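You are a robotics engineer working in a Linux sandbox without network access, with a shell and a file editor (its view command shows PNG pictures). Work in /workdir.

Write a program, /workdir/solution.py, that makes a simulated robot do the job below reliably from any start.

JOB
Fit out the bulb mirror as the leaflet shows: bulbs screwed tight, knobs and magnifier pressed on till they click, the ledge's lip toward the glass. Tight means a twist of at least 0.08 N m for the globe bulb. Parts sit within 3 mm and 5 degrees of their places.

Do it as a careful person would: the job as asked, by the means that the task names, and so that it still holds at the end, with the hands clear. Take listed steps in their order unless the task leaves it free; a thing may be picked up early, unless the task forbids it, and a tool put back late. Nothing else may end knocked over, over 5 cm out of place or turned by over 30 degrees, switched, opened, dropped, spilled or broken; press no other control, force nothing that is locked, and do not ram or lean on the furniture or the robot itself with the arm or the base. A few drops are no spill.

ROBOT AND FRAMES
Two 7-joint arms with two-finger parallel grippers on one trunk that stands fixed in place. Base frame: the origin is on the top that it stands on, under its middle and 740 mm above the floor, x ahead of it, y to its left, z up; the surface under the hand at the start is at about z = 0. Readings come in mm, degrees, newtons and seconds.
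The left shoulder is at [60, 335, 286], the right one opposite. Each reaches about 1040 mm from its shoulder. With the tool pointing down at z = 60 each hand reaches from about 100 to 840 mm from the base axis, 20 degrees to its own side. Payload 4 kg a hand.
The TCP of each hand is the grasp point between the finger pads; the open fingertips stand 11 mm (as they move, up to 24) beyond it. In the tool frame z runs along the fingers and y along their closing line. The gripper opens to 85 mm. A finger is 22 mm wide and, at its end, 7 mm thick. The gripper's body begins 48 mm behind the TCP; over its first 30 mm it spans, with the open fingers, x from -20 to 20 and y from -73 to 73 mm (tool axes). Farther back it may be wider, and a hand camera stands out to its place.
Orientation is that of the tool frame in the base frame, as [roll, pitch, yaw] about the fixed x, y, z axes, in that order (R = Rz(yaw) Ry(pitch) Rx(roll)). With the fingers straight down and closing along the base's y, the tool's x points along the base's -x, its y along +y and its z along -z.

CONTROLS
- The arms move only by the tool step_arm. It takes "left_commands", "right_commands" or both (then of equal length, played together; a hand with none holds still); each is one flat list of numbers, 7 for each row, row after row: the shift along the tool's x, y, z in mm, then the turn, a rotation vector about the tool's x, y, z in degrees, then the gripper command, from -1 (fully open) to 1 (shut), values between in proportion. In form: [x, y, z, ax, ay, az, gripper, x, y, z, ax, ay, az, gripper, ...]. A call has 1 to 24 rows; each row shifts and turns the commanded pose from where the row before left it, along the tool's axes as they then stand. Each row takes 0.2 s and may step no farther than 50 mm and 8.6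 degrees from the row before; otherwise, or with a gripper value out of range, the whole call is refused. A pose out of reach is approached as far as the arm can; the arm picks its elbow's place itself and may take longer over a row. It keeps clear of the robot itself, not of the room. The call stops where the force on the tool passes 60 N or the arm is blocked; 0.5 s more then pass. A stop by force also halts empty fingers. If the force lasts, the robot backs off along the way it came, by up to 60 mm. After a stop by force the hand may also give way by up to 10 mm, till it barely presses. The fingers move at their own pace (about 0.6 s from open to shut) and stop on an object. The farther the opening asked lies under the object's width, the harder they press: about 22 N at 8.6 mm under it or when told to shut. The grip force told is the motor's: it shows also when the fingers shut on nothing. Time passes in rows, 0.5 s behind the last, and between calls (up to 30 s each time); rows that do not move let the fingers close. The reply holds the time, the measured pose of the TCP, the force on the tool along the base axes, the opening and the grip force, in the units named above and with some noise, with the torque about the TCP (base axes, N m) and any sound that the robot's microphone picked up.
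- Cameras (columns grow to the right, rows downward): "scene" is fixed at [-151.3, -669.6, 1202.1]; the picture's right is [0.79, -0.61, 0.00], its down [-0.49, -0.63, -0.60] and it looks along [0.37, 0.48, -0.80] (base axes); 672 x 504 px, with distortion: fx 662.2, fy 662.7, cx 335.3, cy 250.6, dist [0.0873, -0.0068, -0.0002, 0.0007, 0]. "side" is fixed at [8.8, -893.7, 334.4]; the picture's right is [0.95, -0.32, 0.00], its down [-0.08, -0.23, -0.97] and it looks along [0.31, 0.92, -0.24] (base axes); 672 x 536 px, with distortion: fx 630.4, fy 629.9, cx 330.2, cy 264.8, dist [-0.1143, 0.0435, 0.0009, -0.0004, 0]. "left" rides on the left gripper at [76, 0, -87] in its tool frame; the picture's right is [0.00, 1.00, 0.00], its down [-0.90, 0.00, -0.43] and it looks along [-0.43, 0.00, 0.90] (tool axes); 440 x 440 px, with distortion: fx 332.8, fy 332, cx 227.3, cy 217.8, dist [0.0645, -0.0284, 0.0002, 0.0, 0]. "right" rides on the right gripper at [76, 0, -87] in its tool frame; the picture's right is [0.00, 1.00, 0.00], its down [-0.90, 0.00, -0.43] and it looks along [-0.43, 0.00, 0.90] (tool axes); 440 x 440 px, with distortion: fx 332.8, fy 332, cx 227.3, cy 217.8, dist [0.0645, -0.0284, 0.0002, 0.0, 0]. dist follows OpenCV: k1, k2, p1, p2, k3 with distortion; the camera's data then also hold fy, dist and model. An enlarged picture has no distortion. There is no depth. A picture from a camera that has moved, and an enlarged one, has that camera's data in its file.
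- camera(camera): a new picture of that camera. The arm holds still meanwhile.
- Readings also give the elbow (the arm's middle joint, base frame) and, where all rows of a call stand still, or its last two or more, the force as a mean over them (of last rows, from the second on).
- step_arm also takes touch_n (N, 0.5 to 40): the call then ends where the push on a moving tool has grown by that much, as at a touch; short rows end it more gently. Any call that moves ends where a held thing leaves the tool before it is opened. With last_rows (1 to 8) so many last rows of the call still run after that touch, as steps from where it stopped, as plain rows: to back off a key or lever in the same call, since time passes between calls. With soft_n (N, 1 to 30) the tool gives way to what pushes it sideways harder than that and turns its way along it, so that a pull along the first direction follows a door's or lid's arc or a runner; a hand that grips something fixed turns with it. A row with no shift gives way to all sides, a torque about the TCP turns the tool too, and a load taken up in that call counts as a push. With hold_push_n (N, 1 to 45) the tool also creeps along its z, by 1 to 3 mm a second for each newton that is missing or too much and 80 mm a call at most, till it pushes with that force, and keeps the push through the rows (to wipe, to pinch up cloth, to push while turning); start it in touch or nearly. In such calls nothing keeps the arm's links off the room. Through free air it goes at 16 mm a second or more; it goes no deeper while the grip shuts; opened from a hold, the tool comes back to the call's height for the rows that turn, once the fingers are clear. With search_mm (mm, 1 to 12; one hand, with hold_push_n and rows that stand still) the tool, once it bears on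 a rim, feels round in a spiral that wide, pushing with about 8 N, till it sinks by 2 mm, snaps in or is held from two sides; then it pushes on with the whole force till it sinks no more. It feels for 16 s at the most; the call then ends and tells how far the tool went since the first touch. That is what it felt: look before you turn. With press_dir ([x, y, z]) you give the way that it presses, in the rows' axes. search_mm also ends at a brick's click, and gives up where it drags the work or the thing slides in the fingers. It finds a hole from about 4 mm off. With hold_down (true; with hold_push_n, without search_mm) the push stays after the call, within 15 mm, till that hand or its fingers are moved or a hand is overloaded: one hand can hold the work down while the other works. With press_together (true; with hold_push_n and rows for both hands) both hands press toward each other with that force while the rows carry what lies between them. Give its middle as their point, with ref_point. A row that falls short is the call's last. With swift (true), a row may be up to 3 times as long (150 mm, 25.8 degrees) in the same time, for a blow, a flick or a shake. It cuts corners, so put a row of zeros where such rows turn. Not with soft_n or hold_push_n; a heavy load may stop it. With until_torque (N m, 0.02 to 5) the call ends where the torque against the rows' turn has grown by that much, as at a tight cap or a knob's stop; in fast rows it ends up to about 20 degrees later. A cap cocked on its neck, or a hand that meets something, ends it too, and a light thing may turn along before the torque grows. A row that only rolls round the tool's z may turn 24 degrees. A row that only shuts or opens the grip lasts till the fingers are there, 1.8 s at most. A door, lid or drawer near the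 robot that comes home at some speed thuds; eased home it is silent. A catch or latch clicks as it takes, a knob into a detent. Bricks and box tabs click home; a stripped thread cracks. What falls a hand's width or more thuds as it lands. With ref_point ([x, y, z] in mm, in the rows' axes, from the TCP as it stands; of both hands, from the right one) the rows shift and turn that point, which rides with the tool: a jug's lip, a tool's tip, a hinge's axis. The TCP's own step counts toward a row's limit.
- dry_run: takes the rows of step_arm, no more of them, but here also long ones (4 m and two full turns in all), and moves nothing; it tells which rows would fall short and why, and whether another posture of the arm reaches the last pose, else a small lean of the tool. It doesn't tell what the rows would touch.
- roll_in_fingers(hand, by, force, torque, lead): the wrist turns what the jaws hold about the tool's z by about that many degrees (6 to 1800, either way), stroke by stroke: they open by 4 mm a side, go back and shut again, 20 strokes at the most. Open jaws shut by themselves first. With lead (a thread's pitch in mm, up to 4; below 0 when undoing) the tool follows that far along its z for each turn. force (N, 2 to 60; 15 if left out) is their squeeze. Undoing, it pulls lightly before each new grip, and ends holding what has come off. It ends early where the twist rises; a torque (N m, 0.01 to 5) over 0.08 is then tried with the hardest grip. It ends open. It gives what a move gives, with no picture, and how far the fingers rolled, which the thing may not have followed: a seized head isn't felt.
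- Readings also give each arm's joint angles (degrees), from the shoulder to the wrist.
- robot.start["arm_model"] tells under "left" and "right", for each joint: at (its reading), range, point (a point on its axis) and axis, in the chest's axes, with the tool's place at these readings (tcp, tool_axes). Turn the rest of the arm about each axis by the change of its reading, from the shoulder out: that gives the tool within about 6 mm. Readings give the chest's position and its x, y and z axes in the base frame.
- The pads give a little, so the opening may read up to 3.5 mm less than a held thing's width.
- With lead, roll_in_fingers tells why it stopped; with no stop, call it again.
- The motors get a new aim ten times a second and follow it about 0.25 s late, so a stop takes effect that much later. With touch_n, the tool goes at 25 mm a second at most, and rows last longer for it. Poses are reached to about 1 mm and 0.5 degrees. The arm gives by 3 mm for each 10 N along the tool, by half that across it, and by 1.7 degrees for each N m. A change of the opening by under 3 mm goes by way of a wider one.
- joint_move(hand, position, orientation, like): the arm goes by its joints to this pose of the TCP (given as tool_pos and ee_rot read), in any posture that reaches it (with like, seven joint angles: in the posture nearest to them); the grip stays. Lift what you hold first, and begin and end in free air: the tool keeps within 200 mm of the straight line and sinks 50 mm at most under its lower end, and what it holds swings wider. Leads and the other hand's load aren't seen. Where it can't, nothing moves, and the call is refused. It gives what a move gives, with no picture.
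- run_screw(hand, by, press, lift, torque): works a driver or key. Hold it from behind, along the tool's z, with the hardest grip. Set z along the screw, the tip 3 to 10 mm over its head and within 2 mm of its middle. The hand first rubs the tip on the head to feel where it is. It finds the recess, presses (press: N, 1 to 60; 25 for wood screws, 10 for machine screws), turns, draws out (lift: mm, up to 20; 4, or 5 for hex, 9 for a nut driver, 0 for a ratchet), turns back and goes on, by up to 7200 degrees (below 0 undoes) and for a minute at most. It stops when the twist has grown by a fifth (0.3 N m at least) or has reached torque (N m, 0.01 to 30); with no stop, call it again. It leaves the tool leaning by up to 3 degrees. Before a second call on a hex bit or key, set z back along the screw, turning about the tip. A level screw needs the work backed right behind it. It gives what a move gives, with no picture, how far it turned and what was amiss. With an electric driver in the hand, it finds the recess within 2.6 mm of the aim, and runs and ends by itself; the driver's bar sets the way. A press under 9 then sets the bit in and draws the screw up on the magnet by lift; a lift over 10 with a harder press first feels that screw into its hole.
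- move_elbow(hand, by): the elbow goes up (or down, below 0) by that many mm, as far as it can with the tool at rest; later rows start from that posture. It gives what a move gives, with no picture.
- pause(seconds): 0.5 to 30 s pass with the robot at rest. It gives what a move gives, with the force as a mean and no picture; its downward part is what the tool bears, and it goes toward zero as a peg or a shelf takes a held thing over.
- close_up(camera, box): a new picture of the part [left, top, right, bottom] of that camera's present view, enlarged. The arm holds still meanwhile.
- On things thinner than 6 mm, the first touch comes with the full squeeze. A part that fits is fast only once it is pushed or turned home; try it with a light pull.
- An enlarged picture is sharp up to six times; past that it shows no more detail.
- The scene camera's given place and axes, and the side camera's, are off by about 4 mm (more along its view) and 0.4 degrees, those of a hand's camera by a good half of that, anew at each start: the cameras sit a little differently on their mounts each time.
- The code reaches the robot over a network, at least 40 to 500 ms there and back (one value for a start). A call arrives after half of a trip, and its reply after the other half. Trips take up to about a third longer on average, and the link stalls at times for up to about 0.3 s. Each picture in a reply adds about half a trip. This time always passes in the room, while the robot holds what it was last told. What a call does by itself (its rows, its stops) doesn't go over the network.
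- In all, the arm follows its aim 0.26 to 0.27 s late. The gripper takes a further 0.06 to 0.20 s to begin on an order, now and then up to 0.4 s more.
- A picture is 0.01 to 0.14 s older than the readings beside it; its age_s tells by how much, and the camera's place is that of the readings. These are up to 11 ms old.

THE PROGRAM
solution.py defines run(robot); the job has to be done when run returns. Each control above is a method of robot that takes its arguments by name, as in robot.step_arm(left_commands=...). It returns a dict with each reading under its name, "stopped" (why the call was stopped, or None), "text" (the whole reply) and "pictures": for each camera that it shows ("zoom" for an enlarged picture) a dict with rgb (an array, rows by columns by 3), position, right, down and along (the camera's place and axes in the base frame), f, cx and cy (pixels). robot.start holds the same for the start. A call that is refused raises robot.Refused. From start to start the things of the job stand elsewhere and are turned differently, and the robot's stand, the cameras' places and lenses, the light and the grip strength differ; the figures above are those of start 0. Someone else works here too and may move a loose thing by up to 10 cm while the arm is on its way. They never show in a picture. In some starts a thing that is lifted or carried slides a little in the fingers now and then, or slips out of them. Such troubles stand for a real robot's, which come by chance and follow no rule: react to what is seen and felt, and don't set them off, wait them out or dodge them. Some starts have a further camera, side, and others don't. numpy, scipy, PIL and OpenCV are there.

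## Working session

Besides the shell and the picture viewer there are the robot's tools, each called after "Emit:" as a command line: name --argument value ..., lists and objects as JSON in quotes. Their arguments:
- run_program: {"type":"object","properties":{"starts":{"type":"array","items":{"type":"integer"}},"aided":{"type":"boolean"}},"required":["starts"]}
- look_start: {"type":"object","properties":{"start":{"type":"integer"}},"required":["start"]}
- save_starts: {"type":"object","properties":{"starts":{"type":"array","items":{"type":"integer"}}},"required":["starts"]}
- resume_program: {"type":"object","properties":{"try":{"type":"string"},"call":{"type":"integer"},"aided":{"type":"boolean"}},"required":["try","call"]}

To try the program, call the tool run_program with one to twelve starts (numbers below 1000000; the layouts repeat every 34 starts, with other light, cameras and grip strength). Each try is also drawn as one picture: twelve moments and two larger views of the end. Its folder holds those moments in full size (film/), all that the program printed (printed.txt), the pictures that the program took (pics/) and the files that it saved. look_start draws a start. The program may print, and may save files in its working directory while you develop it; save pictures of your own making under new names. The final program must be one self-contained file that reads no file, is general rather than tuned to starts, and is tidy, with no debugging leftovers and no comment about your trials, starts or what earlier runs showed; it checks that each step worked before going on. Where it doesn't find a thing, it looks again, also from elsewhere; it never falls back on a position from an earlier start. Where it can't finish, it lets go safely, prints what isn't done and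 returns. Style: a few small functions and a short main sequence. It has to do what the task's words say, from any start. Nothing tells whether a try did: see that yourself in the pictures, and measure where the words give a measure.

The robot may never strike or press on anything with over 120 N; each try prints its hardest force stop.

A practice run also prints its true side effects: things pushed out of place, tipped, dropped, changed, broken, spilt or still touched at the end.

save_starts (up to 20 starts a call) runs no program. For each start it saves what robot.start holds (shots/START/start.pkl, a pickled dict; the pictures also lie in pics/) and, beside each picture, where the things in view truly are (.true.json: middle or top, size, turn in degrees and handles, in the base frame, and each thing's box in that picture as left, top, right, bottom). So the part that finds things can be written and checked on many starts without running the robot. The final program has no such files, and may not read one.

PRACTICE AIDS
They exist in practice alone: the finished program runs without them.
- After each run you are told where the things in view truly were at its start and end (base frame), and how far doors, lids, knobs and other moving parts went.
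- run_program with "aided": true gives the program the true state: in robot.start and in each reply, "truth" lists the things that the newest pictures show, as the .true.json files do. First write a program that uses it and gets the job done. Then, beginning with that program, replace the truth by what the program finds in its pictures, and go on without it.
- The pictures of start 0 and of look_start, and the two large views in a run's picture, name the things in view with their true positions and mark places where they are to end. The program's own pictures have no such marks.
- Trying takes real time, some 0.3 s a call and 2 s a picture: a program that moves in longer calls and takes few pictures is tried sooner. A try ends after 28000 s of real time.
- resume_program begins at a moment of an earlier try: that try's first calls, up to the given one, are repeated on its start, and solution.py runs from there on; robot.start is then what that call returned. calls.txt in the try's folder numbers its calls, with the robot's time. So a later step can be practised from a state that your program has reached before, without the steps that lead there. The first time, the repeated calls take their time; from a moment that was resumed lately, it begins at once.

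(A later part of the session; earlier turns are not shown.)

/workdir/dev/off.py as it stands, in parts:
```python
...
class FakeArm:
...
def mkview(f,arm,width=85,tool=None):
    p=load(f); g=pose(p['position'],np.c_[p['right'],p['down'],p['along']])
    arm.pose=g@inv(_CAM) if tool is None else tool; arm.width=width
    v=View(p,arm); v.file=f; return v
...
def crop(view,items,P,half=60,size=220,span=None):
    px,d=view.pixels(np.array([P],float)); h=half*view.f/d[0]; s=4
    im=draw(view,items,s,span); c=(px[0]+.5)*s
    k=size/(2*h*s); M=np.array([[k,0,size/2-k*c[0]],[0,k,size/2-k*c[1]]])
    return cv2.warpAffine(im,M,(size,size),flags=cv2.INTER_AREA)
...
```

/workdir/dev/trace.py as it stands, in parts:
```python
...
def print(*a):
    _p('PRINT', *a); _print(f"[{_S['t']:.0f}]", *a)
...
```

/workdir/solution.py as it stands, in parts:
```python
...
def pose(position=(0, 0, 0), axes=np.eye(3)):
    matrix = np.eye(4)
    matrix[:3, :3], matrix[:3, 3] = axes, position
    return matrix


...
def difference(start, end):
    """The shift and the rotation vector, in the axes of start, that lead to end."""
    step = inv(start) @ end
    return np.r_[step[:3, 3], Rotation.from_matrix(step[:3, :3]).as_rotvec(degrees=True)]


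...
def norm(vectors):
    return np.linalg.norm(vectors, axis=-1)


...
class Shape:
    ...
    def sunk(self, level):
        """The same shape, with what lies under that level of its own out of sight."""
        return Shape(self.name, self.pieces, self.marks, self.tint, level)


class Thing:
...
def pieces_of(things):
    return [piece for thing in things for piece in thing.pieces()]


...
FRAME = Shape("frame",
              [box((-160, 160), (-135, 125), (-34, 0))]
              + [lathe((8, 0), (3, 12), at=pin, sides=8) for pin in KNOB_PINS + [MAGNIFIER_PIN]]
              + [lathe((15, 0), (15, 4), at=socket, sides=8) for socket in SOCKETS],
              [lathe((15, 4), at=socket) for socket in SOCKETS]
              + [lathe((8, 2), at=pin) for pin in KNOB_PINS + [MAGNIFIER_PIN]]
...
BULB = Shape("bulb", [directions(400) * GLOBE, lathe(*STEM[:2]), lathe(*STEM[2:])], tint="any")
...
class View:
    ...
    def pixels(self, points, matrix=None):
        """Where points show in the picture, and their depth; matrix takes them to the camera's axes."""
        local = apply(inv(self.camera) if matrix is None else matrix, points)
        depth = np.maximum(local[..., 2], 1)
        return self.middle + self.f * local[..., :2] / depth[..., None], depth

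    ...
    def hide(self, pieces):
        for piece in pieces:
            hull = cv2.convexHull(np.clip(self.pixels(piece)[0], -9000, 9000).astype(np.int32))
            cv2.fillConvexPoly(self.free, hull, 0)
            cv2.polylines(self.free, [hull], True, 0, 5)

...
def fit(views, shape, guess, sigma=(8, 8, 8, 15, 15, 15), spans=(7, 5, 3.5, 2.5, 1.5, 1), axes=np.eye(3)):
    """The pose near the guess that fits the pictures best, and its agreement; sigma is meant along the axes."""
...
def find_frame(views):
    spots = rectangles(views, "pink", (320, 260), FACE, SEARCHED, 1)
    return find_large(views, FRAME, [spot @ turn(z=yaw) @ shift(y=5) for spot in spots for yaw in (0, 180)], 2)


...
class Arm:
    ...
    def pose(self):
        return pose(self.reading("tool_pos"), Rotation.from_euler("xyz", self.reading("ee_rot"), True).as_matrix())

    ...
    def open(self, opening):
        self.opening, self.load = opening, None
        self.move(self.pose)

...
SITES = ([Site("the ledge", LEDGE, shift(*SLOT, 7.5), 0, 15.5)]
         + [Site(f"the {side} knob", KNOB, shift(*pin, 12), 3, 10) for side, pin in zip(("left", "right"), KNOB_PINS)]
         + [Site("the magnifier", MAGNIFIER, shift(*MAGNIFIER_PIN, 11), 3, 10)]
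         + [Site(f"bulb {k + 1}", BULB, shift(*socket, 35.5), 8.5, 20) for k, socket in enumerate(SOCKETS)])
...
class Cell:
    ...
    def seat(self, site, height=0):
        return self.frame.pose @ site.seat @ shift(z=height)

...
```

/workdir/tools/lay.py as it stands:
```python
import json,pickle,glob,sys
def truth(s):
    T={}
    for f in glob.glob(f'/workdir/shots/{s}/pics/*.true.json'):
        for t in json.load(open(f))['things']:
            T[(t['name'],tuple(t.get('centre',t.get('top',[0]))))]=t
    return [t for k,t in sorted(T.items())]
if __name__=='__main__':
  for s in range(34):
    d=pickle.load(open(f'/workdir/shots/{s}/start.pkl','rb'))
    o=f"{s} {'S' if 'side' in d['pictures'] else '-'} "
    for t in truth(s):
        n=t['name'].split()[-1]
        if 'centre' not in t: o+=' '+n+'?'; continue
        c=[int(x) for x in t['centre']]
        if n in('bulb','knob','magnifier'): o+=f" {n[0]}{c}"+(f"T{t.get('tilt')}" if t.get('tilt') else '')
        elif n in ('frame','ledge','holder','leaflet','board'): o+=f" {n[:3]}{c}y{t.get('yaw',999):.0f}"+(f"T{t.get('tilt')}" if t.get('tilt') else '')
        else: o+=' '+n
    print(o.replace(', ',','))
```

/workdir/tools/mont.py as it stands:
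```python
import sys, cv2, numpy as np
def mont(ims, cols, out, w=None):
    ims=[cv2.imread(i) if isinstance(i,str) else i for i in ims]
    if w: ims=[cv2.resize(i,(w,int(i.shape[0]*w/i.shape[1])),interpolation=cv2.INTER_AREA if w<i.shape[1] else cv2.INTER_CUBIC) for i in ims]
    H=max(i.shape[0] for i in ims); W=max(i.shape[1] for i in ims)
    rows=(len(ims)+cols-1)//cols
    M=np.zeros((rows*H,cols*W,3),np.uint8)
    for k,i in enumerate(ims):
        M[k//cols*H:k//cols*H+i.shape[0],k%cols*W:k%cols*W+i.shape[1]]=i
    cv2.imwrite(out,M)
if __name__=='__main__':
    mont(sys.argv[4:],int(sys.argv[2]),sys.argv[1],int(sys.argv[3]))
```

View /workdir/v/a.png

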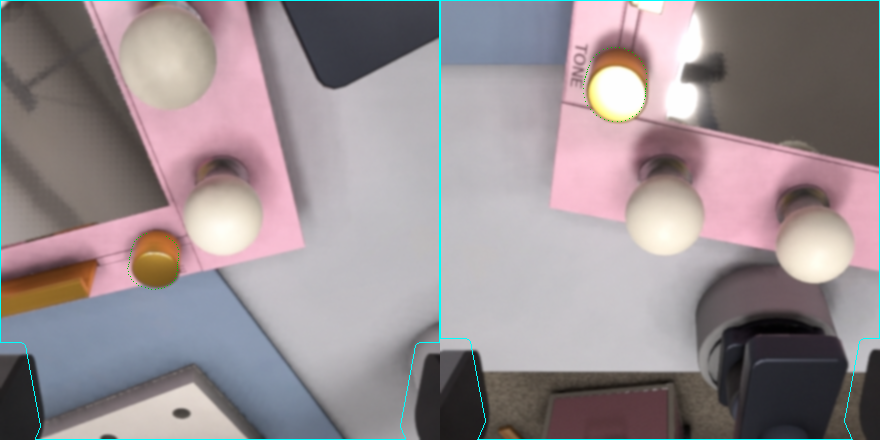

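View /workdir/runs/025_start690668/film.png

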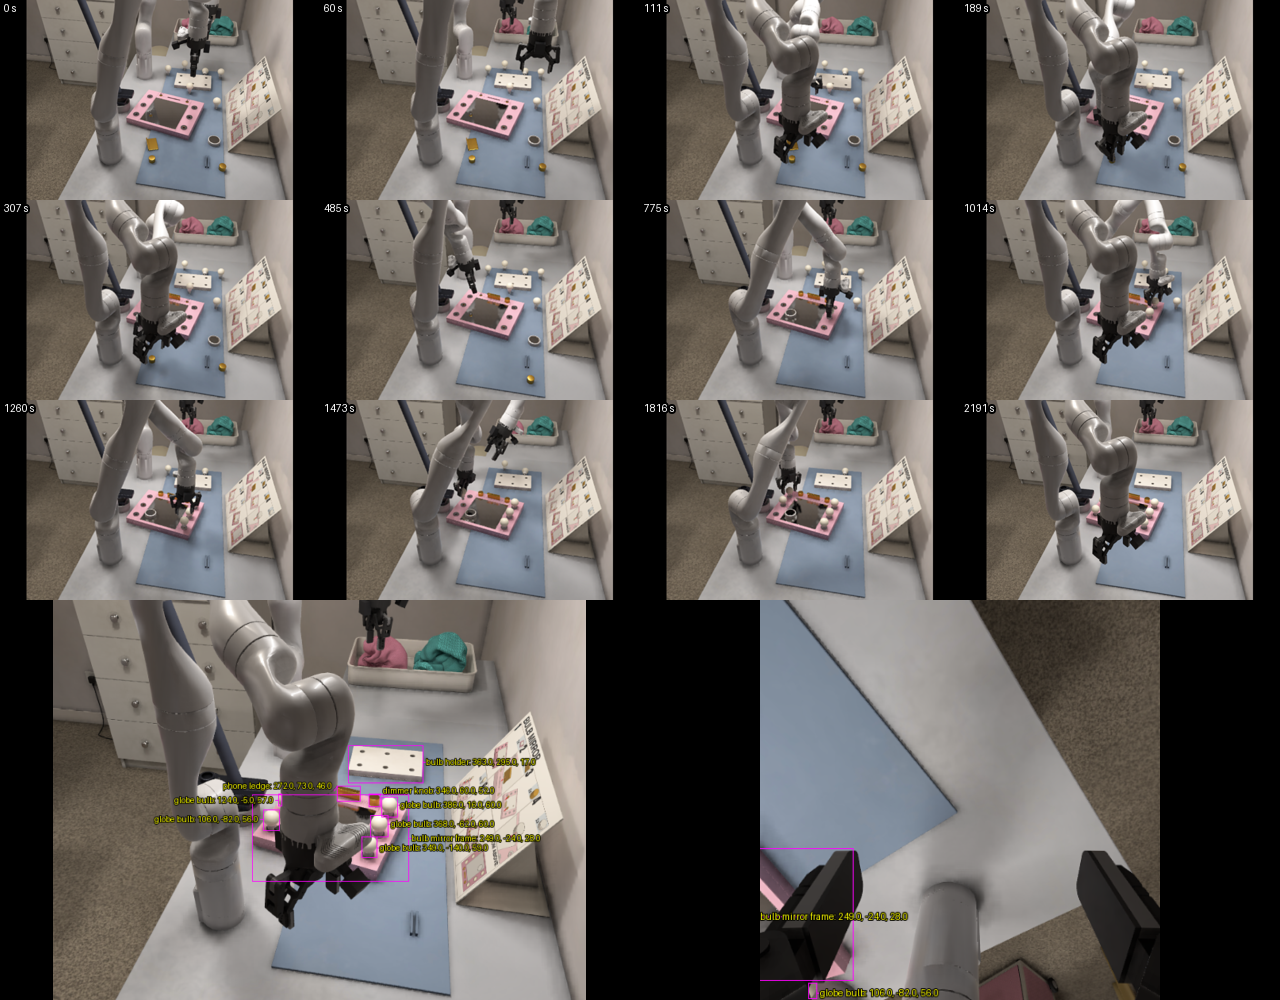

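```bash
cd /workdir && ls runs/025_start690668/film | head -40; ls runs/025_start690668/pics | tail -12; tail -8 runs/025_start690668/calls.txt; cat dev/t10.py; grep -n "^def \|^class " solution.py | tail -50
```

```text
00_0s.png
01_60s.png
02_111s.png
03_189s.png
04_307s.png
05_485s.png
06_775s.png
07_1014s.png
08_1260s.png
09_1473s.png
10_1816s.png
11_2191s.png
917_zoom.json
917_zoom.png
921_zoom.json
921_zoom.png
934_zoom.json
934_zoom.png
935_zoom.json
935_zoom.png
990_zoom.json
990_zoom.png
994_zoom.json
994_zoom.png
928 2180.1 s step_arm
929 2180.1 s close_up
930 2181.0 s step_arm
931 2183.3 s joint_move
932 2184.1 s step_arm
933 2184.3 s dry_run
934 2189.8 s step_arm
935 2190.8 s step_arm
exec(open('/workdir/dev/off.py').read())
import pickle,functools
@functools.lru_cache(None)
def fits(run): return pickle.load(open(f'/workdir/runs/{run}/trace.pkl','rb'))
@functools.lru_cache(None)
def picmap(run):
    fs=sorted(glob.glob(f'/workdir/runs/{run}/pics/*_zoom.png'),key=lambda f:int(os.path.basename(f).split('_')[0]))
    return dict(zip(sorted(fits(run)['views']),fs))
def view_n(run,n,mount=None,arm=None):
    d=fits(run)['views'][n]; a=arm or FakeArm(d['side'])
    if arm is None: a.mount=d['mount'] if mount is None else mount
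    v=mkview(picmap(run)[n],a,d['width'],d['tool']); v.truth=d['truth']; v.n=n; return v
def views_for(run,F): return [view_n(run,n,mount) for n,tool,mount,side,width in F['views']]
def grid(ims,cols,size,out='v/a.png'):
    ims=[cv2.resize(i,(size,size),interpolation=cv2.INTER_AREA) for i in ims]
    while len(ims)%cols: ims.append(np.zeros_like(ims[0]))
    cv2.imwrite(out,np.vstack([np.hstack(ims[j:j+cols]) for j in range(0,len(ims),cols)]))
601:def find_ledges(views, area):
615:class Link:
631:def straight(waypoints, step=42):
641:class Arm:
794:class Relief:
821:def lean_of(tool):
825:def effort(arm, tool, relief, points):
834:def cheapest(options):
839:def way_in(part):
845:def ways_to_pick(arms, part, relief):
859:def ways_to_place(arm, grip, shape, where, relief):
868:def with_placing(options, shape, where, relief, count=60):
874:def hands_apart(giving, taking):
883:def meetings(giving, taking):
894:def ways_to_hand_over(arms, picks, shape, where, relief):
905:def ways_to_look(arm, point, relief, leans=(15, 0, -12), distances=(270, 340)):
915:def routes(arm, goal, relief):
930:def ways_to_screw(arm, where, relief):
944:class Cell:
974:def home_of(arm):
978:def try_travel(cell, arm, goal, *beyond):
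988:def park(cell, arm):
999:def travel(cell, arm, goal, *beyond):
1007:def alike(tool, others):
1012:def hover(cell, options, *shifts):
1025:def look_around(cell, arm, point, radius, count=2):
1037:def watch(cell, holder):
1048:def find_fixtures(cell, views):
1055:def find_parts(cell, views):
1069:def survey(cell, offset):
1086:def measure(views, part, relief):
1100:def inspect(cell, part):
1106:def refit_frame(cell, views, hidden=()):
1115:def refit_load(cell, arm, radius):
1132:def plan(cell, part, site):
1145:def pick_up(cell, part, ways):
1163:def free_spots(cell, arm):
1175:def set_down(cell, arm):
1189:def hand_over(cell, giver, take, meeting):
1210:def aim(cell, arm, site):
1220:def insert(arm, site, goal):
1234:def place(cell, arm, site):
1250:def bring(cell, site):
1266:def press(cell, site):
1281:def screw(cell, site):
1298:def misfit(cell, site):
1312:def fit_out(cell, site):
1332:def clear_hands(cell):
1343:def spread_hands(cell):
1351:def run(robot):
```

```bash
cd /workdir && sed -n '1130,1365p' solution.py
```

```text
def plan(cell, part, site):
    """The ways to bring the part to the site: with one hand, from hand to hand, or by way of a better spot."""
    where, relief = cell.seat(site, site.rest), cell.relief(without=part)
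    picks = cheapest(pick._replace(cost=pick.cost + alike(part.pose @ pick.grip.pose, cell.picked_at))
                     for pick in ways_to_pick(cell.arms, part, relief))
    firm = [pick for pick in picks if pick.grip.firm]
    ways = [Way(pick.cost, pick, pick, None) for pick in with_placing(firm, part.shape, where, relief)]
    if not ways or ways[0].cost > 4:
        ways += ways_to_hand_over(cell.arms, firm, part.shape, where, relief)
    detour = 30 if part is cell.last_put else 7
    return cheapest(ways + [Way(pick.cost + detour + 5 * (not pick.grip.firm), pick, None, None) for pick in picks])


def pick_up(cell, part, ways):
    """Picks the part up in the first way that is in reach, and returns that way."""
    shifts = way_in(part)
    way, arm, tool = hover(cell, [(way, way.pick.arm, part.pose @ way.pick.grip.pose) for way in ways], *shifts)
    where, agreeing = fit([arm.look(part.centre, 65)], part.shape, part.pose, sigma=(3, 3, 1, 2, 2, 2))
    if agreeing < 0.25 or norm(where[:3, 3] - part.centre) > 6:
        raise Trouble(f"the {part.shape.name} is no longer where it was")
    cell.picked_at.append(tool)
    arm.open(opening_for(way.pick.grip.width))
    arm.go(*[step @ tool for step in shifts[1:]])
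    arm.go(raised(tool, 3), step=5, touch_n=4)
    arm.settle(raised(tool, -1), 1)
    arm.grasp(part, way.pick.grip)
    cell.loose.remove(part)
    arm.go(*[step @ arm.pose for step in shifts[::-1]], step=15)
    return way


def free_spots(cell, arm):
    """Poses of the tool, with their costs, that put the held part, leaning as it is now, on the work board."""
    relief, points = cell.relief(), np.vstack([skin(round(arm.width), 85), *arm.load.pieces()])
    for spot in apply(cell.fixtures[1].pose, box((-90, -20, 50), range(-400, 401, 50), [0])):
        room = relief.crowding(spot + lathe((0, 2), (25, 2), (50, 2), sides=12))
        room += 4 * arm.strain(shift(*spot) @ DOWN)
        for yaw in range(0, 360, 45):
            tool = shift(*spot) @ turn(z=yaw) @ shift(*-arm.held[:3, 3]) @ arm.pose
            tool = raised(tool, relief.lifts(apply(tool, points))[0])
            yield room + effort(arm, tool, relief, points), arm, tool


def set_down(cell, arm):
    """Lowers the held part onto a free spot, or where it is if there is none in reach, and lets go."""
    try:
        hover(cell, cheapest(free_spots(cell, arm)), shift(z=25))
    except Trouble:
        if not arm.load:
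            raise
    arm.move(raised(arm.pose, -arm.pose[2, 3]), step=3, touch_n=3)
    cell.last_put = Thing(arm.load.shape, arm.held)
    cell.loose.append(cell.last_put)
    arm.open(opening_for(arm.width))
    arm.go(raised(arm.pose, 50), step=15)


def hand_over(cell, giver, take, meeting):
    """Passes the held part to the other hand."""
    taker, grasping = take.arm, meeting @ take.grip.pose
    taker.open(opening_for(take.grip.width))
    if not (travel(cell, giver, meeting @ inv(giver.load.pose))
            and try_travel(cell, taker, grasping @ shift(z=-130), grasping)):
        raise Trouble("the hands can't meet")
    refit_load(cell, giver, 55)
    part = Thing(giver.load.shape, giver.held)
    grasping = part.pose @ take.grip.pose
    try:
        taker.go(grasping @ shift(z=-45))
        taker.go(grasping @ shift(z=-2), step=5, touch_n=5)
        taker.settle(grasping, 1)
        taker.grasp(part, take.grip)
        giver.open(opening_for(giver.width))
    finally:
        empty = giver if taker.load else taker
        empty.move(empty.pose @ shift(z=-130), step=25)


def aim(cell, arm, site):
    """Looks at the frame and the held part, and returns the tool's pose at which the part is home."""
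    watch(cell, arm)
    refit_frame(cell, refit_load(cell, arm, 110), arm.load_pieces())
    seat = cell.seat(site)
    if site.shape is not LEDGE:
        seat = pose(seat[:3, 3], (tipped(arm.held[:3, 2], seat[:3, 2]) @ arm.held)[:3, :3])
    return seat @ inv(arm.load.pose)


def insert(arm, site, goal):
    """Lowers the held part into its place, feeling for it if need be; tells whether it went in."""
    def height():
        return arm.pose[2, 3] - goal[2, 3]

    arm.settle(raised(goal, site.entry + 3), 0.5)
    arm.move(raised(goal, site.rest - 3), step=3, touch_n=4)
    if height() > site.entry - 3:
        arm.push(9, search_mm=4)
    if height() < site.entry - 3:
        arm.push(10)
    return -7 < height() - site.rest < 3


def place(cell, arm, site):
    """Puts the held part into its site, and lets go only once it is in."""
    width = round(arm.width)
    for _ in range(4):
        grip = Grip(inv(arm.load.pose), width)
        ways = ways_to_place(arm, grip, site.shape, cell.seat(site, site.rest), cell.relief())
        hover(cell, [(arm, tool) for _, tool in ways], shift(z=site.entry - site.rest + 30))
        if insert(arm, site, aim(cell, arm, site)):
            cell.filled.append(site)
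            arm.open(opening_for(width))
            arm.go(raised(arm.pose, 50), step=15)
            return park(cell, cell.other(arm))
        arm.go(raised(arm.pose, 30), step=10)
    raise Trouble(f"{site.name} does not go in")


def bring(cell, site):
    """Takes the easiest loose part of the right kind to the site, or to a spot where it is easier to take."""
    parts = [part for part in cell.loose if part.shape is site.shape]
    for part in sorted(parts, key=lambda part: angle(part.pose[:3, 2], Z) // 30):
        inspect(cell, part)
        ways = plan(cell, part, site)
        if ways:
            _, pick, take, meeting = pick_up(cell, part, ways)
            if take is None:
                return set_down(cell, pick.arm)
            if take is not pick:
                hand_over(cell, pick.arm, take, meeting)
            return place(cell, take.arm, site)
    raise Trouble(f"no {site.shape.name} is to be seen that a hand can take")


def press(cell, site):
    """Presses a knob or the magnifier home with the shut fingers."""
    top, relief = cell.seat(site, site.shape.pieces[0][:, 2].max()), cell.relief(without=site)
    tools = [top @ turn(z=yaw) @ DOWN @ shift(z=-fingertip(0)) for yaw in range(0, 360, 15)]
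    _, arm, tool = hover(cell, cheapest((effort(arm, tool, relief, skin(0)), arm, tool)
                                        for arm, tool in product(cell.arms, tools)), shift(z=45))
    arm.open(0)
    arm.settle(raised(tool, site.entry), 1)
    arm.move(raised(tool, -3), step=3, touch_n=4)
    for force in (30, 45):
        if not cell.link.clicked:
            arm.push(force, 10)
    arm.go(raised(arm.pose, 40), step=15)


def screw(cell, site):
    """Turns a bulb that stands in its socket, stroke by stroke, till it is tight."""
    relief = cell.relief(without=site)
    ways = cheapest(way for arm in cell.arms for way in ways_to_screw(arm, cell.seat(site), relief))
    sweep, arm, tool = hover(cell, [(sweep, arm, tool) for _, arm, tool, sweep in ways], shift(z=60))
    arm.open(58)
    arm.go(tool, step=5, touch_n=5)
    for _ in range(1600 // sweep):
        arm.settle(tool, 1)
        reply = cell.link.call("roll_in_fingers", hand=arm.side, by=sweep, torque=TIGHT, lead=LEAD)
        if reply["stopped"]:
            break
    arm.go(raised(arm.pose, 50), step=15)
    if "rose to the torque" not in (reply["stopped"] or ""):
        raise Trouble(f"{site.name} did not get tight: {reply['stopped']}")


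def misfit(cell, site):
    """Looks how far the part is off its seat; if it does not even stand there, the site counts as empty again."""
    seat = cell.seat(site)
    views = look_around(cell, cell.nearest(seat[:3, 3]), seat[:3, 3], 110)
    sigma = (4, 4, 6) + (0.5 if site.shape is BULB else 3,) * 3
    where, agreeing = fit(views, site.shape.sunk(1.5 - site.seat[2, 3]), seat, sigma)
    refit_frame(cell, views)
    off = difference(cell.seat(site), where)
    if agreeing < 0.4 or norm(off[:2]) > 4 or not -5 < off[2] < site.rest + 3.5:
        cell.filled.remove(site)
        raise Trouble(f"{site.name} is not in its place")
    return off


def fit_out(cell, site):
    """Does one step of the leaflet, or what is left of it."""
    if site in cell.filled:
        misfit(cell, site)
    for _ in range(3):
        if site not in cell.filled:
            cell.link.clicked = False
            bring(cell, site)
    if site not in cell.filled:
        raise Trouble(f"there is no good grip on the {site.shape.name}")
    if site.shape is BULB:
        screw(cell, site)
    elif site.shape is not LEDGE and not cell.link.clicked:
        press(cell, site)
    off = misfit(cell, site)
    if norm(off[:3]) > 3 or norm(off[3:5]) > 5:
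        cell.link.clicked = False
        raise Trouble(f"{site.name} does not sit right")


def clear_hands(cell):
    """Puts down what the hands hold and takes them away."""
    for arm in sorted(cell.arms, key=lambda arm: arm.load is not None):
        with suppress(Trouble):
            arm.move(raised(arm.pose, max(LEVEL - arm.pose[2, 3], 0)), step=15)
        with suppress(Trouble):
            if arm.load:
                set_down(cell, arm)
            park(cell, arm)


def spread_hands(cell):
    """Takes the hands from where they start to their sides of the table."""
    for arm in cell.arms:
        with suppress(Trouble):
            arm.go(shift(-80, 60 * arm.sign, 90) @ arm.pose)
            arm.straighten(home_of(arm))


def run(robot):
    cell, left = Cell(robot), list(SITES)
    spread_hands(cell)
    for attempt in range(ATTEMPTS):
        try:
            survey(cell, 30 * directions(ATTEMPTS)[attempt, :2] * bool(attempt))
            while left:
                fit_out(cell, left[0])
                left.pop(0)
            break
        except Exception as trouble:  # a step that failed, or pictures on which a fit broke down
            print(f"Looking again: {trouble}.")
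        finally:
            clear_hands(cell)
    print(f"Not done: {', '.join(site.name for site in left)}." if left else "The mirror is fitted out.")
```

```bash
cd /workdir && cat dev/off.py; sed -n '944,972p;1025,1130p' solution.py; grep -n "SITES" solution.py | head; grep -n "^def " solution.py | head -50
```

```text
"""offline harness: loads src/ and run pictures"""
import sys,glob,json,os,time
sys.path.insert(0,'/workdir/tools')
from grid import load
from mont import mont
from lay import truth
_src=''.join(open(f).read() for f in sorted(glob.glob('/workdir/src/*.py')))
open('/tmp/sol_all.py','w').write(_src)
exec(compile(_src,'/tmp/sol_all.py','exec'))
np.set_printoptions(precision=2,suppress=True,linewidth=170)
_a=np.array([-0.4316,0,0.9021]); _CAM=pose((76,0,-87),np.c_[Y,np.cross(_a,Y),_a])
class FakeArm:
    def __init__(s,side): s.side=side; s.mount=np.zeros(6); s.width=85; s.pose=np.eye(4)
def mkview(f,arm,width=85,tool=None):
    p=load(f); g=pose(p['position'],np.c_[p['right'],p['down'],p['along']])
    arm.pose=g@inv(_CAM) if tool is None else tool; arm.width=width
    v=View(p,arm); v.file=f; return v
def run8(s):
    d=f'/workdir/runs/008_start{s}'; meta=json.load(open(d+'/meta.json')); arms={k:FakeArm(k) for k in('left','right')}; V=[]
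    for f,m in zip(sorted(glob.glob(d+'/pics/*zoom.png')),meta):
        v=mkview(f,arms[m['side']],85,pose(m['p'],np.array(m['R']))); v.tag=m['tag']; V.append(v)
    return V,arms
def draw(view,items,s=2,span=None):
    im=cv2.resize(view.tints['any'][...,::-1].astype(np.uint8),None,fx=s,fy=s,interpolation=cv2.INTER_CUBIC)
    cs,_=cv2.findContours(cv2.resize(view.free.astype(np.uint8),None,fx=s,fy=s,interpolation=cv2.INTER_NEAREST),cv2.RETR_LIST,cv2.CHAIN_APPROX_SIMPLE); cv2.drawContours(im,cs,-1,(255,255,0),1)
    for shape,T in items:
        M=inv(view.camera)@T
        P,t,_,c,_=edges(view,shape,M,span or 1)
        for u in view.pixels(P,M)[0]: cv2.circle(im,tuple(np.round((u+.5)*s-.5).astype(int)),1 if s>1 else 0,(0,200,0),-1)
        if span:
            for u in t[c>.5]: cv2.circle(im,tuple(np.round((u+.5)*s-.5).astype(int)),0,(0,0,255),-1)
    return im
def tr(s,name): return [t for t in truth(s%34) if t['name'].endswith(name)]
def true_frame(s):
    t=tr(s,'frame')[0]; return shift(*t['centre'][:2],40)@turn(z=t['yaw'])@shift(y=5)
def crop(view,items,P,half=60,size=220,span=None):
    px,d=view.pixels(np.array([P],float)); h=half*view.f/d[0]; s=4
    im=draw(view,items,s,span); c=(px[0]+.5)*s
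    k=size/(2*h*s); M=np.array([[k,0,size/2-k*c[0]],[0,k,size/2-k*c[1]]])
    return cv2.warpAffine(im,M,(size,size),flags=cv2.INTER_AREA)
def show(T): return f"{T[:3,3].round(0)}t{angle(T[:3,2],Z):.0f}"
class Cell:
    """The two arms, and what is known of the things before them."""

    def __init__(self, robot):
        self.link = Link(robot)
        self.arms = [Arm(self.link, side) for side in ("left", "right")]
        self.frame, self.fixtures, self.loose, self.filled = None, [], [], []
        self.last_put, self.picked_at = None, []

    def other(self, arm):
        return self.arms[arm is self.arms[0]]

    def nearest(self, point):
        return min(self.arms, key=lambda arm: norm(arm.shoulder - point))

    def seat(self, site, height=0):
        return self.frame.pose @ site.seat @ shift(z=height)

    def seated(self, without=None):
        return [Thing(site.shape, self.seat(site)) for site in self.filled if site is not without]

    def parts(self, without=None):
        return self.seated(without) + [part for part in self.loose if part is not without]

    def relief(self, without=None, arm=None):
        """The relief of all things but one loose part or one site's part, and of that arm's hand."""
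        hand = arm.hand_pieces() + arm.load_pieces() if arm else []
        return Relief(TRUNK.pieces + pieces_of(self.fixtures + self.parts(without)) + hand)

def look_around(cell, arm, point, radius, count=2):
    """Slanting views of the point from different sides, each enlarged to that radius."""
    options, views = cheapest(ways_to_look(arm, point, cell.relief())), []
    arm.open(85)
    for _ in range(count):
        _, _, tool = hover(cell, [(cost, arm, tool) for cost, tool in options])
        views.append(arm.look(point, radius))
        options = cheapest((cost + np.interp(angle(other[:2, 0], tool[:2, 0]), (0, 90, 120, 180), (4, 0, 0, 1)), other)
                           for cost, other in options)
    return views


def watch(cell, holder):
    """Brings the other hand's camera, if it can get there, to where it sees the held part from the side."""
    arm = cell.other(holder)
    options = ways_to_look(arm, holder.held[:3, 3], cell.relief(arm=holder), (30, 15), (340, 420))
    arm.open(85)
    for _, tool in cheapest((cost + abs(angle(tool[:2, 0], holder.pose[:2, 0]) - 125) / 60, tool)
                            for cost, tool in options)[:12]:
        if try_travel(cell, arm, tool):
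            return


def find_fixtures(cell, views):
    for view in views:
        view.hide(pieces_of(cell.seated()))
    cell.frame = find_frame(views)
    cell.fixtures = [cell.frame, find_facing(views, BOARD, (220, 480), 6), find_facing(views, LEAFLET, (420, 680), 0)]


def find_parts(cell, views):
    """Lists the parts that are still loose, taking the clearest finds that rest on something and overlap no other."""
    cell.loose = []
    heights = cell.relief().heights[0]
    finds = [(-agreeing, Thing(shape, where)) for shape, finder in FINDERS.items()
             for agreeing, where in finder(views, SEARCHED) if agreeing > 0.4]
    for _, find in cheapest(finds):
        floor, lowest = heights[cells(find.centre)], np.vstack(find.pieces())[:, 2].min()
        rests = floor - 3 < find.centre[2] and -6 < lowest < 56
        alone = all(norm(part.centre[:2] - find.centre[:2]) > 24 for part in cell.parts())
        if rests and alone and sum(part.shape is find.shape for part in cell.parts()) < COUNTS[find.shape]:
            cell.loose.append(find)


def survey(cell, offset):
    """Looks over the whole table with both hands and finds everything afresh."""
    views = []
    for arm in cell.arms:
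        arm.open(85)
        for x, y in ((230, 360), (450, 360), (450, 200), (230, 200), (230, 40), (450, 40)):
            if travel(cell, arm, shift(x + offset[0], y * arm.sign + offset[1], 400) @ turn(z=-90 * arm.sign) @ DOWN):
                views.append(arm.look())
    find_fixtures(cell, views)
    for arm in cell.arms[::-1]:
        views += look_around(cell, arm, cell.frame.centre, 400, 3)
    if not cell.filled:
        calibrate(views, cell.frame)
    find_fixtures(cell, views)
    find_parts(cell, views)


def measure(views, part, relief):
    """The pose of the part that fits close views best; one that sinks into what it rests on counts for less."""
    floor, rated = ndimage.minimum_filter(relief.heights[0], 5), []
    for agreeing, guess in FINDERS[part.shape](views, norm(GROUND - part.centre[:2]) < 60):
        if agreeing > 0.3 and norm(guess[:3, 3] - part.centre) < 25:
            where, agreeing = fit(views, part.shape, guess, (2, 2, 2, 6, 6, 6), (3, 2, 1.5, 1))
            corners = np.vstack(Thing(part.shape, where).pieces())
            sunk = np.clip((floor[cells(corners)] - corners[:, 2]).max() - 2, 0, 8)
            rated += [(0.02 * sunk - agreeing, where)] * int(agreeing > 0.4)
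    if not rated:
        raise Trouble(f"the {part.shape.name} is no longer where it was")
    return cheapest(rated)[0][1]


def inspect(cell, part):
    """Measures a loose part from close by."""
    views = look_around(cell, cell.nearest(part.centre), part.centre, 65, 3 if part.shape is LEDGE else 2)
    part.pose = measure(views, part, cell.relief(without=part))


def refit_frame(cell, views, hidden=()):
    for view in views:
        view.hide(pieces_of(cell.parts()) + list(hidden))
    where, agreeing = fit(views, FRAME, cell.frame.pose, sigma=(4, 4, 0.5, 0.15, 0.15, 1.5))
    if agreeing < 0.4:
        raise Trouble("the frame is no longer where it was")
    cell.frame.pose = where


def refit_load(cell, arm, radius):
    """Measures with both cameras how the held part sits between the pads, and returns their views."""
    views = [hand.look(arm.held[:3, 3], radius) for hand in (arm, cell.other(arm))]
    views[1].hide(arm.hand_pieces())
    where, agreeing = fit(views, arm.load.shape, arm.held, sigma=(3, 1, 3, 2, 8, 1), axes=arm.pose[:3, :3])
    if agreeing < 0.43:
        raise Trouble(f"the {arm.load.shape.name} has shifted in the fingers")
    arm.load.pose = inv(arm.pose) @ where
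    return views


# ---------------------------------------------------------------- the steps of the job

LEAD, TIGHT = 2.8, 0.2  # the bulbs' thread in mm a turn, and their twist in N m
ATTEMPTS = 14

781:SITES = ([Site("the ledge", LEDGE, shift(*SLOT, 7.5), 0, 15.5)]
941:COUNTS = {shape: sum(site.shape is shape for site in SITES) for shape in FINDERS}
1352:    cell, left = Cell(robot), list(SITES)
25:def pose(position=(0, 0, 0), axes=np.eye(3)):
31:def shift(x=0, y=0, z=0):
35:def turn(x=0, y=0, z=0):
39:def nudge(six):
44:def difference(start, end):
50:def inv(matrix):
54:def apply(matrix, points):
58:def raised(matrix, height):
62:def norm(vectors):
66:def unit(vectors):
70:def angle(a, b):
74:def tipped(start, end):
83:def box(xs, ys, zs):
87:def lathe(*profile, at=(0, 0), sides=36):
93:def directions(count):
123:def pieces_of(things):
174:def fingertip(width):
179:def finger_pieces(width):
196:def skin(*widths):
208:def opening_for(width):
217:def grips(width, depth, centre=(0, 0, 0), azimuths=range(0, 360, 10), tilts=range(-180, 180, 10), skews=(0,),
225:def ledge_grips():
242:def tints_of(rgb):
248:def camera_of(picture):
295:def sample(image, pixels, outside=np.nan):
302:def outline(view, pieces, matrix, solid):
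327:def edges(view, shape, matrix, span):
352:def adjust(views, shape, place, sigma, spans):
375:def agreement(views, shape, where):
381:def fit(views, shape, guess, sigma=(8, 8, 8, 15, 15, 15), spans=(7, 5, 3.5, 2.5, 1.5, 1), axes=np.eye(3)):
390:def calibrate(views, frame):
412:def cells(points):
418:def views_of(views, point, count=5):
424:def distinct(rated, apart, axes=2):
433:def mosaic(views, tint, z, area):
445:def rectangles(views, tint, size, z, area, count):
464:def round_spots(views, radius, heights, area, count):
486:def lineness(view, points, tangents, blur):
495:def best_fit(views, shape, guesses, **options):
501:def find_large(views, shape, guesses, play):
512:def find_frame(views):
517:def find_facing(views, shape, xs, z):
529:def stem_axes(views, centre):
548:def find_bulbs(views, area):
562:def hole_in(views, face):
574:def hole_down(views, shape, rated):
581:def find_magnifiers(views, area):
588:def find_gold(views, area, shape, rests):
596:def find_knobs(views, area):
601:def find_ledges(views, area):
```

```bash
cd /workdir && sed -n '772,792p' solution.py && cat > tools/endfit.py <<'EOF'
"""measure every part of a run in the last close-ups that show it, against the frame in the same close-ups"""
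import sys; RUN=sys.argv[1]; sys.argv=sys.argv[:1]
exec(open('/workdir/dev/t10.py').read())
files=sorted(glob.glob(f'runs/{RUN}/pics/*_zoom.png'),key=lambda f:int(os.path.basename(f).split('_')[0]))
frame=find_frame([mkview(f,FakeArm('x')) for f in files[:18]])
parts=[Thing(s.shape,frame.pose@s.seat) for s in SITES]
V=[mkview(f,FakeArm('x')) for f in files[18:]]
rows=[];ims=[]
for s,part in zip(SITES,parts):
    p=part.centre
    aimed=[v for v in V if norm(v.pixels(p[None])[0][0]-220)<25 and v.pixels(p[None])[1][0]>200][-2:]
    aimed=[mkview(v.file,FakeArm('x')) for v in aimed]
    where,ag=fit(aimed,s.shape.sunk(1.5-s.seat[2,3]),part.pose,(4,4,6)+(0.5 if s.shape is BULB else 3,)*3)
    ims.append(crop(aimed[-1],[],p,55,130))
    for v in aimed: v.hide(pieces_of(parts))
    F,fa=fit(aimed,FRAME,frame.pose,sigma=(4,4,2,0.3,0.3,1.5))
    d=difference(F@s.seat,where); rows.append((norm(d[:3]),norm(d[3:5]),ag))
cv2.imwrite(f'v/end_{RUN}.png',np.hstack(ims))
r=np.array(rows); print(RUN,'mm',r[:,0].round(1),'tilt<=',r[:,1].max().round(1),'agreement>=',r[:,2].min().round(2))
EOF
nproc; ls runs | grep ^025_ | OMP_NUM_THREADS=1 timeout 550 xargs -P 4 -n 1 python3 tools/endfit.py
```

```text
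            middle = np.clip([self.lens["cx"] + scale * x, self.lens["cy"] + scale * y], half, size - half)
        window = np.r_[np.full(2, middle) - half, np.full(2, middle) + half].astype(int).tolist()
        return View(self.link.call("close_up", camera=self.side, box=window)["pictures"]["zoom"], self)


# ---------------------------------------------------------------- planning

# A site: where a part's origin ends up in the frame's axes, and how far above that it is let go and first touches.
Site = namedtuple("Site", "name shape seat rest entry")
SITES = ([Site("the ledge", LEDGE, shift(*SLOT, 7.5), 0, 15.5)]
         + [Site(f"the {side} knob", KNOB, shift(*pin, 12), 3, 10) for side, pin in zip(("left", "right"), KNOB_PINS)]
         + [Site("the magnifier", MAGNIFIER, shift(*MAGNIFIER_PIN, 11), 3, 10)]
         + [Site(f"bulb {k + 1}", BULB, shift(*socket, 35.5), 8.5, 20) for k, socket in enumerate(SOCKETS)])

Option = namedtuple("Option", "cost arm grip")

# A way to bring a part: the options that pick it and that place it, and its pose where it changes hands.
Way = namedtuple("Way", "cost pick take meeting")

LOW = 40  # what is lower than this may rise by as much again under the trunk's overhanging top

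2
025_start351002 mm [2.8 0.7 1.  0.9 0.8 0.8 0.9 2.3 0.9 1.5] tilt<= 2.9 agreement>= 0.51
025_start477403 mm [1.8 1.  1.2 2.3 1.5 1.  1.2 1.7 0.7 2. ] tilt<= 1.5 agreement>= 0.58
025_start519724 mm [1.4 4.1 2.6 2.2 4.3 4.1 2.3 2.4 2.5 2.3] tilt<= 1.4 agreement>= 0.44
025_start230454 mm [1.4 1.2 2.1 1.1 2.3 3.6 3.3 1.1 3.2 1.3] tilt<= 0.9 agreement>= 0.52
025_start554065 mm [3.3 7.3 6.7 1.4 3.4 4.9 7.  2.7 4.9 3.5] tilt<= 1.9 agreement>= 0.43
025_start629785 mm [2.2 2.9 4.9 2.6 2.  3.1 4.  5.2 4.4 1.9] tilt<= 1.3 agreement>= 0.45
025_start593427 mm [4.7 2.  2.5 3.  3.2 3.2 3.3 0.1 0.2 0.4] tilt<= 5.6 agreement>= 0.48
025_start653391 mm [2.  0.1 0.9 0.7 0.5 0.3 0.4 1.  0.9 1.4] tilt<= 2.1 agreement>= 0.47
025_start67439 mm [ 2.2  1.3  2.   1.3  1.3 10.3  2.4  3.2  1.6  3.2] tilt<= 1.8 agreement>= 0.48
025_start690668 mm [1.4 3.  0.6 1.9 1.2 1.6 1.5 1.2 2.1 0.8] tilt<= 1.7 agreement>= 0.48
025_start70969 mm [1.9 1.3 3.4 0.6 1.5 1.2 1.4 0.6 0.7 0.5] tilt<= 1.9 agreement>= 0.54
025_start759083 mm [6.1 0.7 3.5 1.2 0.7 2.1 1.1 1.7 2.4 3.9] tilt<= 2.9 agreement>= 0.53
```

```bash
cd /workdir && cat runs/025_start67439/pics/$(ls runs/025_start67439/pics | grep zoom.json | head -1); echo; python3 - <<'EOF'
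import cv2,numpy as np,glob
for k,ss in enumerate([(554065,67439),(759083,629785)]):
    ims=[cv2.resize(cv2.imread(f'runs/025_start{s}/film.png')[680:960,40:600],None,fx=2.4,fy=2.4,interpolation=cv2.INTER_CUBIC) for s in ss]
    cv2.imwrite(f'v/lab{k}.png',np.vstack(ims))
fs=sorted(glob.glob('v/end_025_*.png')); print(fs)
cv2.imwrite('v/ends.png',np.vstack([cv2.imread(f) for f in fs]))
EOF
```

```text
{"position": [230.3, 284.4, 487.4], "right": [-1.0, 0.0035, 0.0065], "down": [0.0059, 0.906, 0.4234], "along": [-0.0044, 0.4234, -0.906], "f": 339.4, "cx": 226.8, "cy": 217.9, "age_s": 0.082}
['v/end_025_start230454.png', 'v/end_025_start351002.png', 'v/end_025_start477403.png', 'v/end_025_start519724.png', 'v/end_025_start554065.png', 'v/end_025_start593427.png', 'v/end_025_start629785.png', 'v/end_025_start653391.png', 'v/end_025_start67439.png', 'v/end_025_start690668.png', 'v/end_025_start70969.png', 'v/end_025_start759083.png']
```

View /workdir/v/lab0.png

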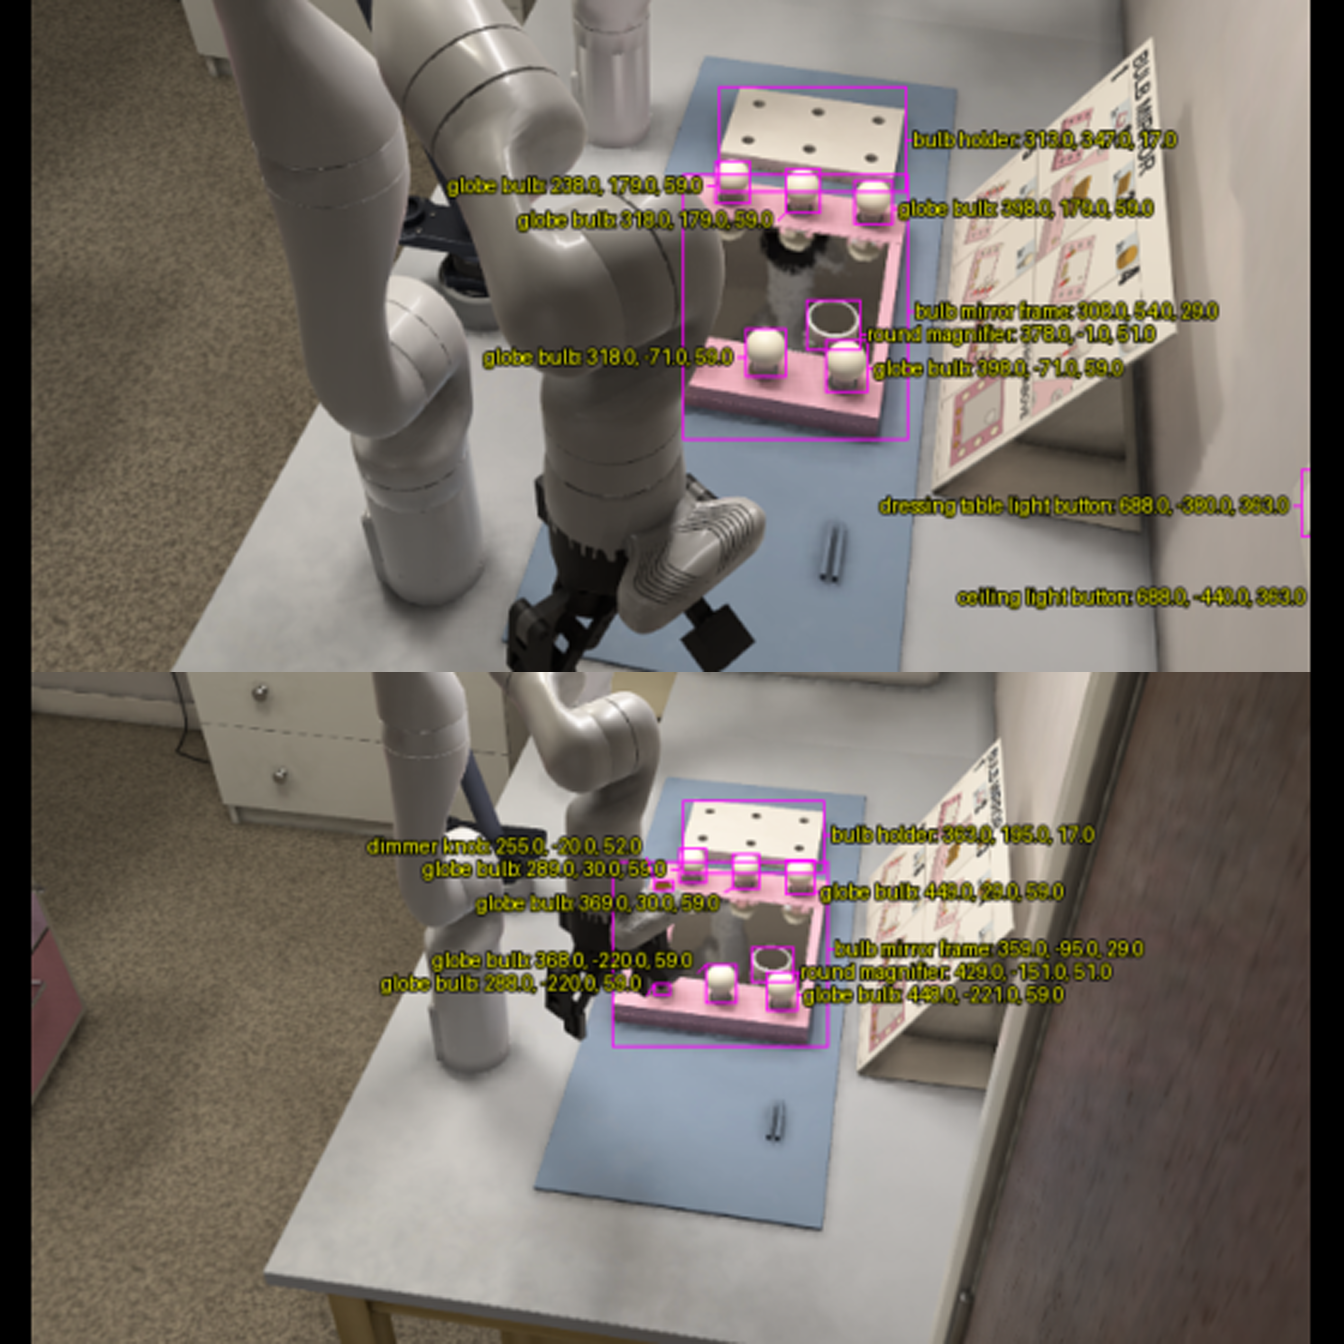

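View /workdir/v/ends.png

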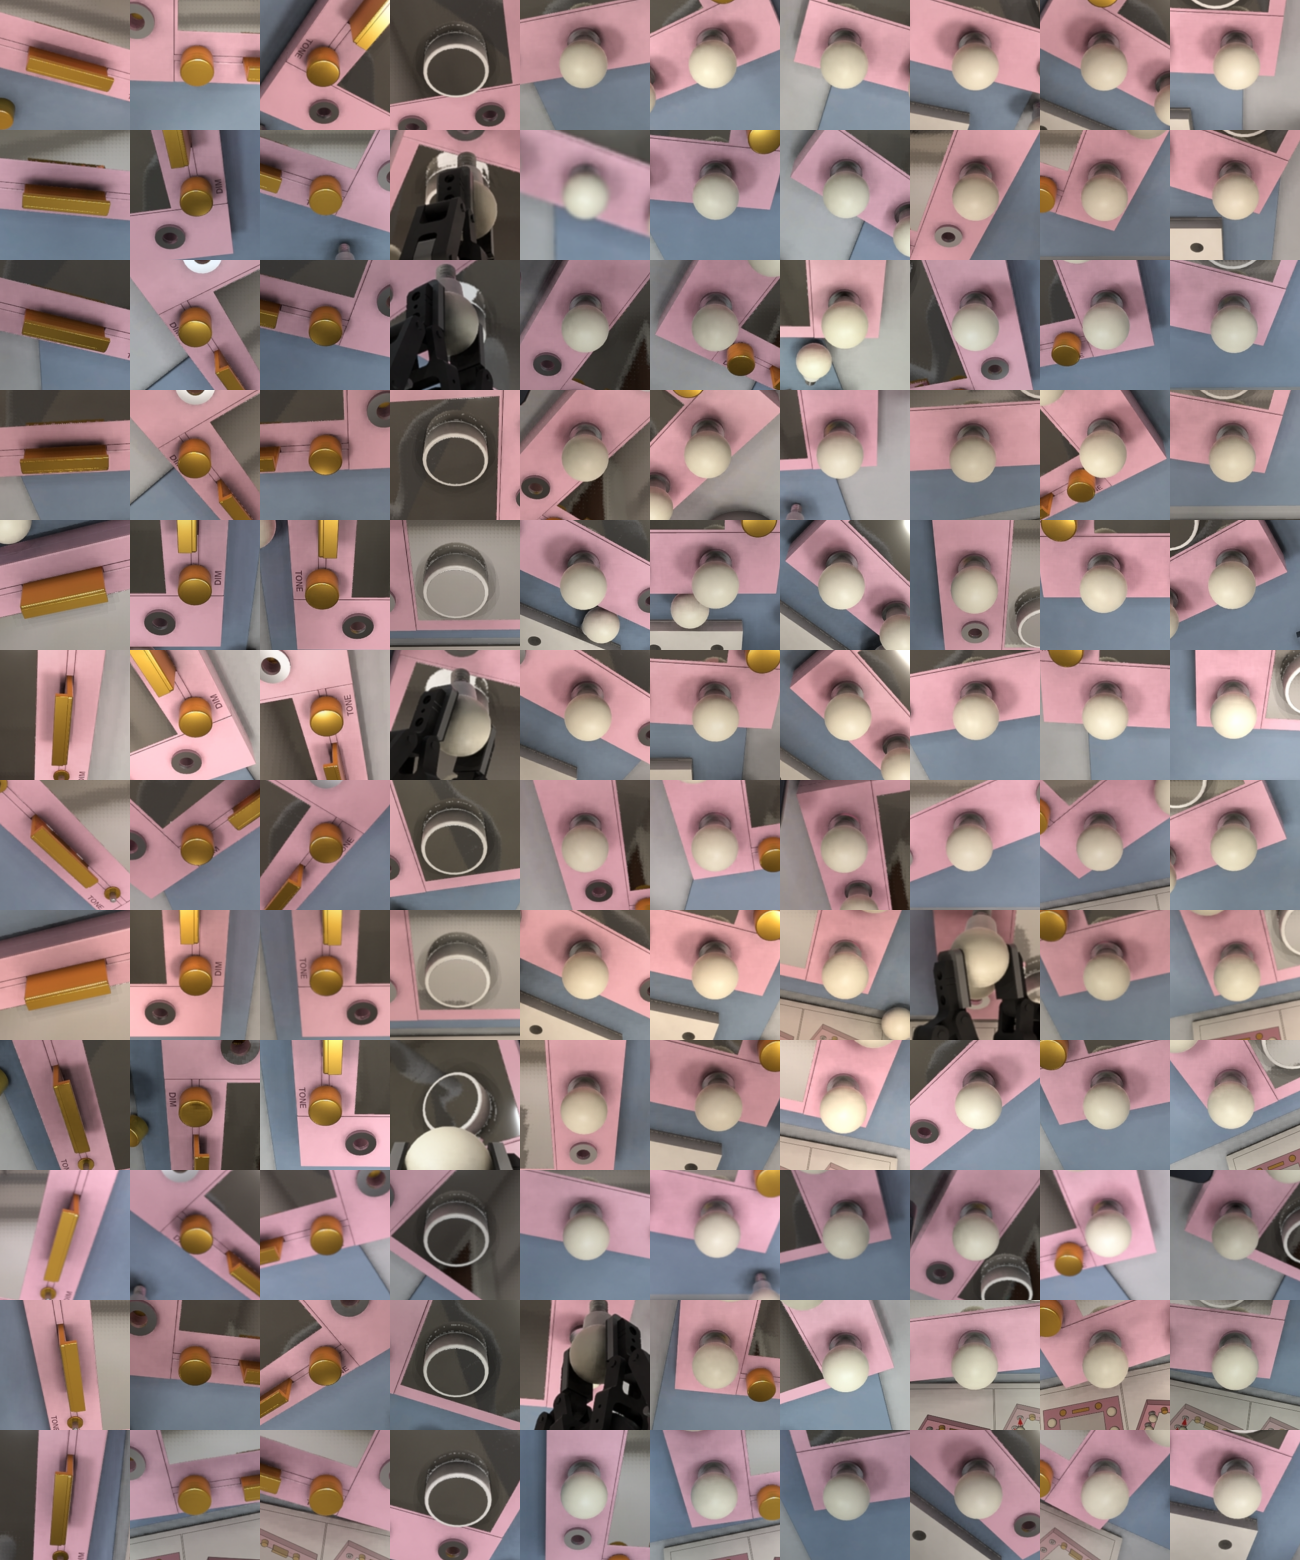

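```bash
cd /workdir; df -h . | tail -1; python3 - <<'EOF'
import random,glob,re
used={int(re.search(r'start(\d+)',d).group(1)) for d in glob.glob('runs/*start*')}
r=random.SystemRandom(); out=[]
while len(out)<12:
    s=r.randrange(1000,1000000)
    if s not in used and s%34 not in [o%34 for o in out]: out.append(s)
print(out,[o%34 for o in out])
EOF
```

```text
/dev/vda        252G  2.1G   80G   3% /
[465186, 440262, 629793, 64830, 280223, 740933, 825483, 993570, 771849, 486250, 574580, 277923] [32, 30, 11, 26, 29, 5, 31, 22, 15, 16, 14, 7]
```

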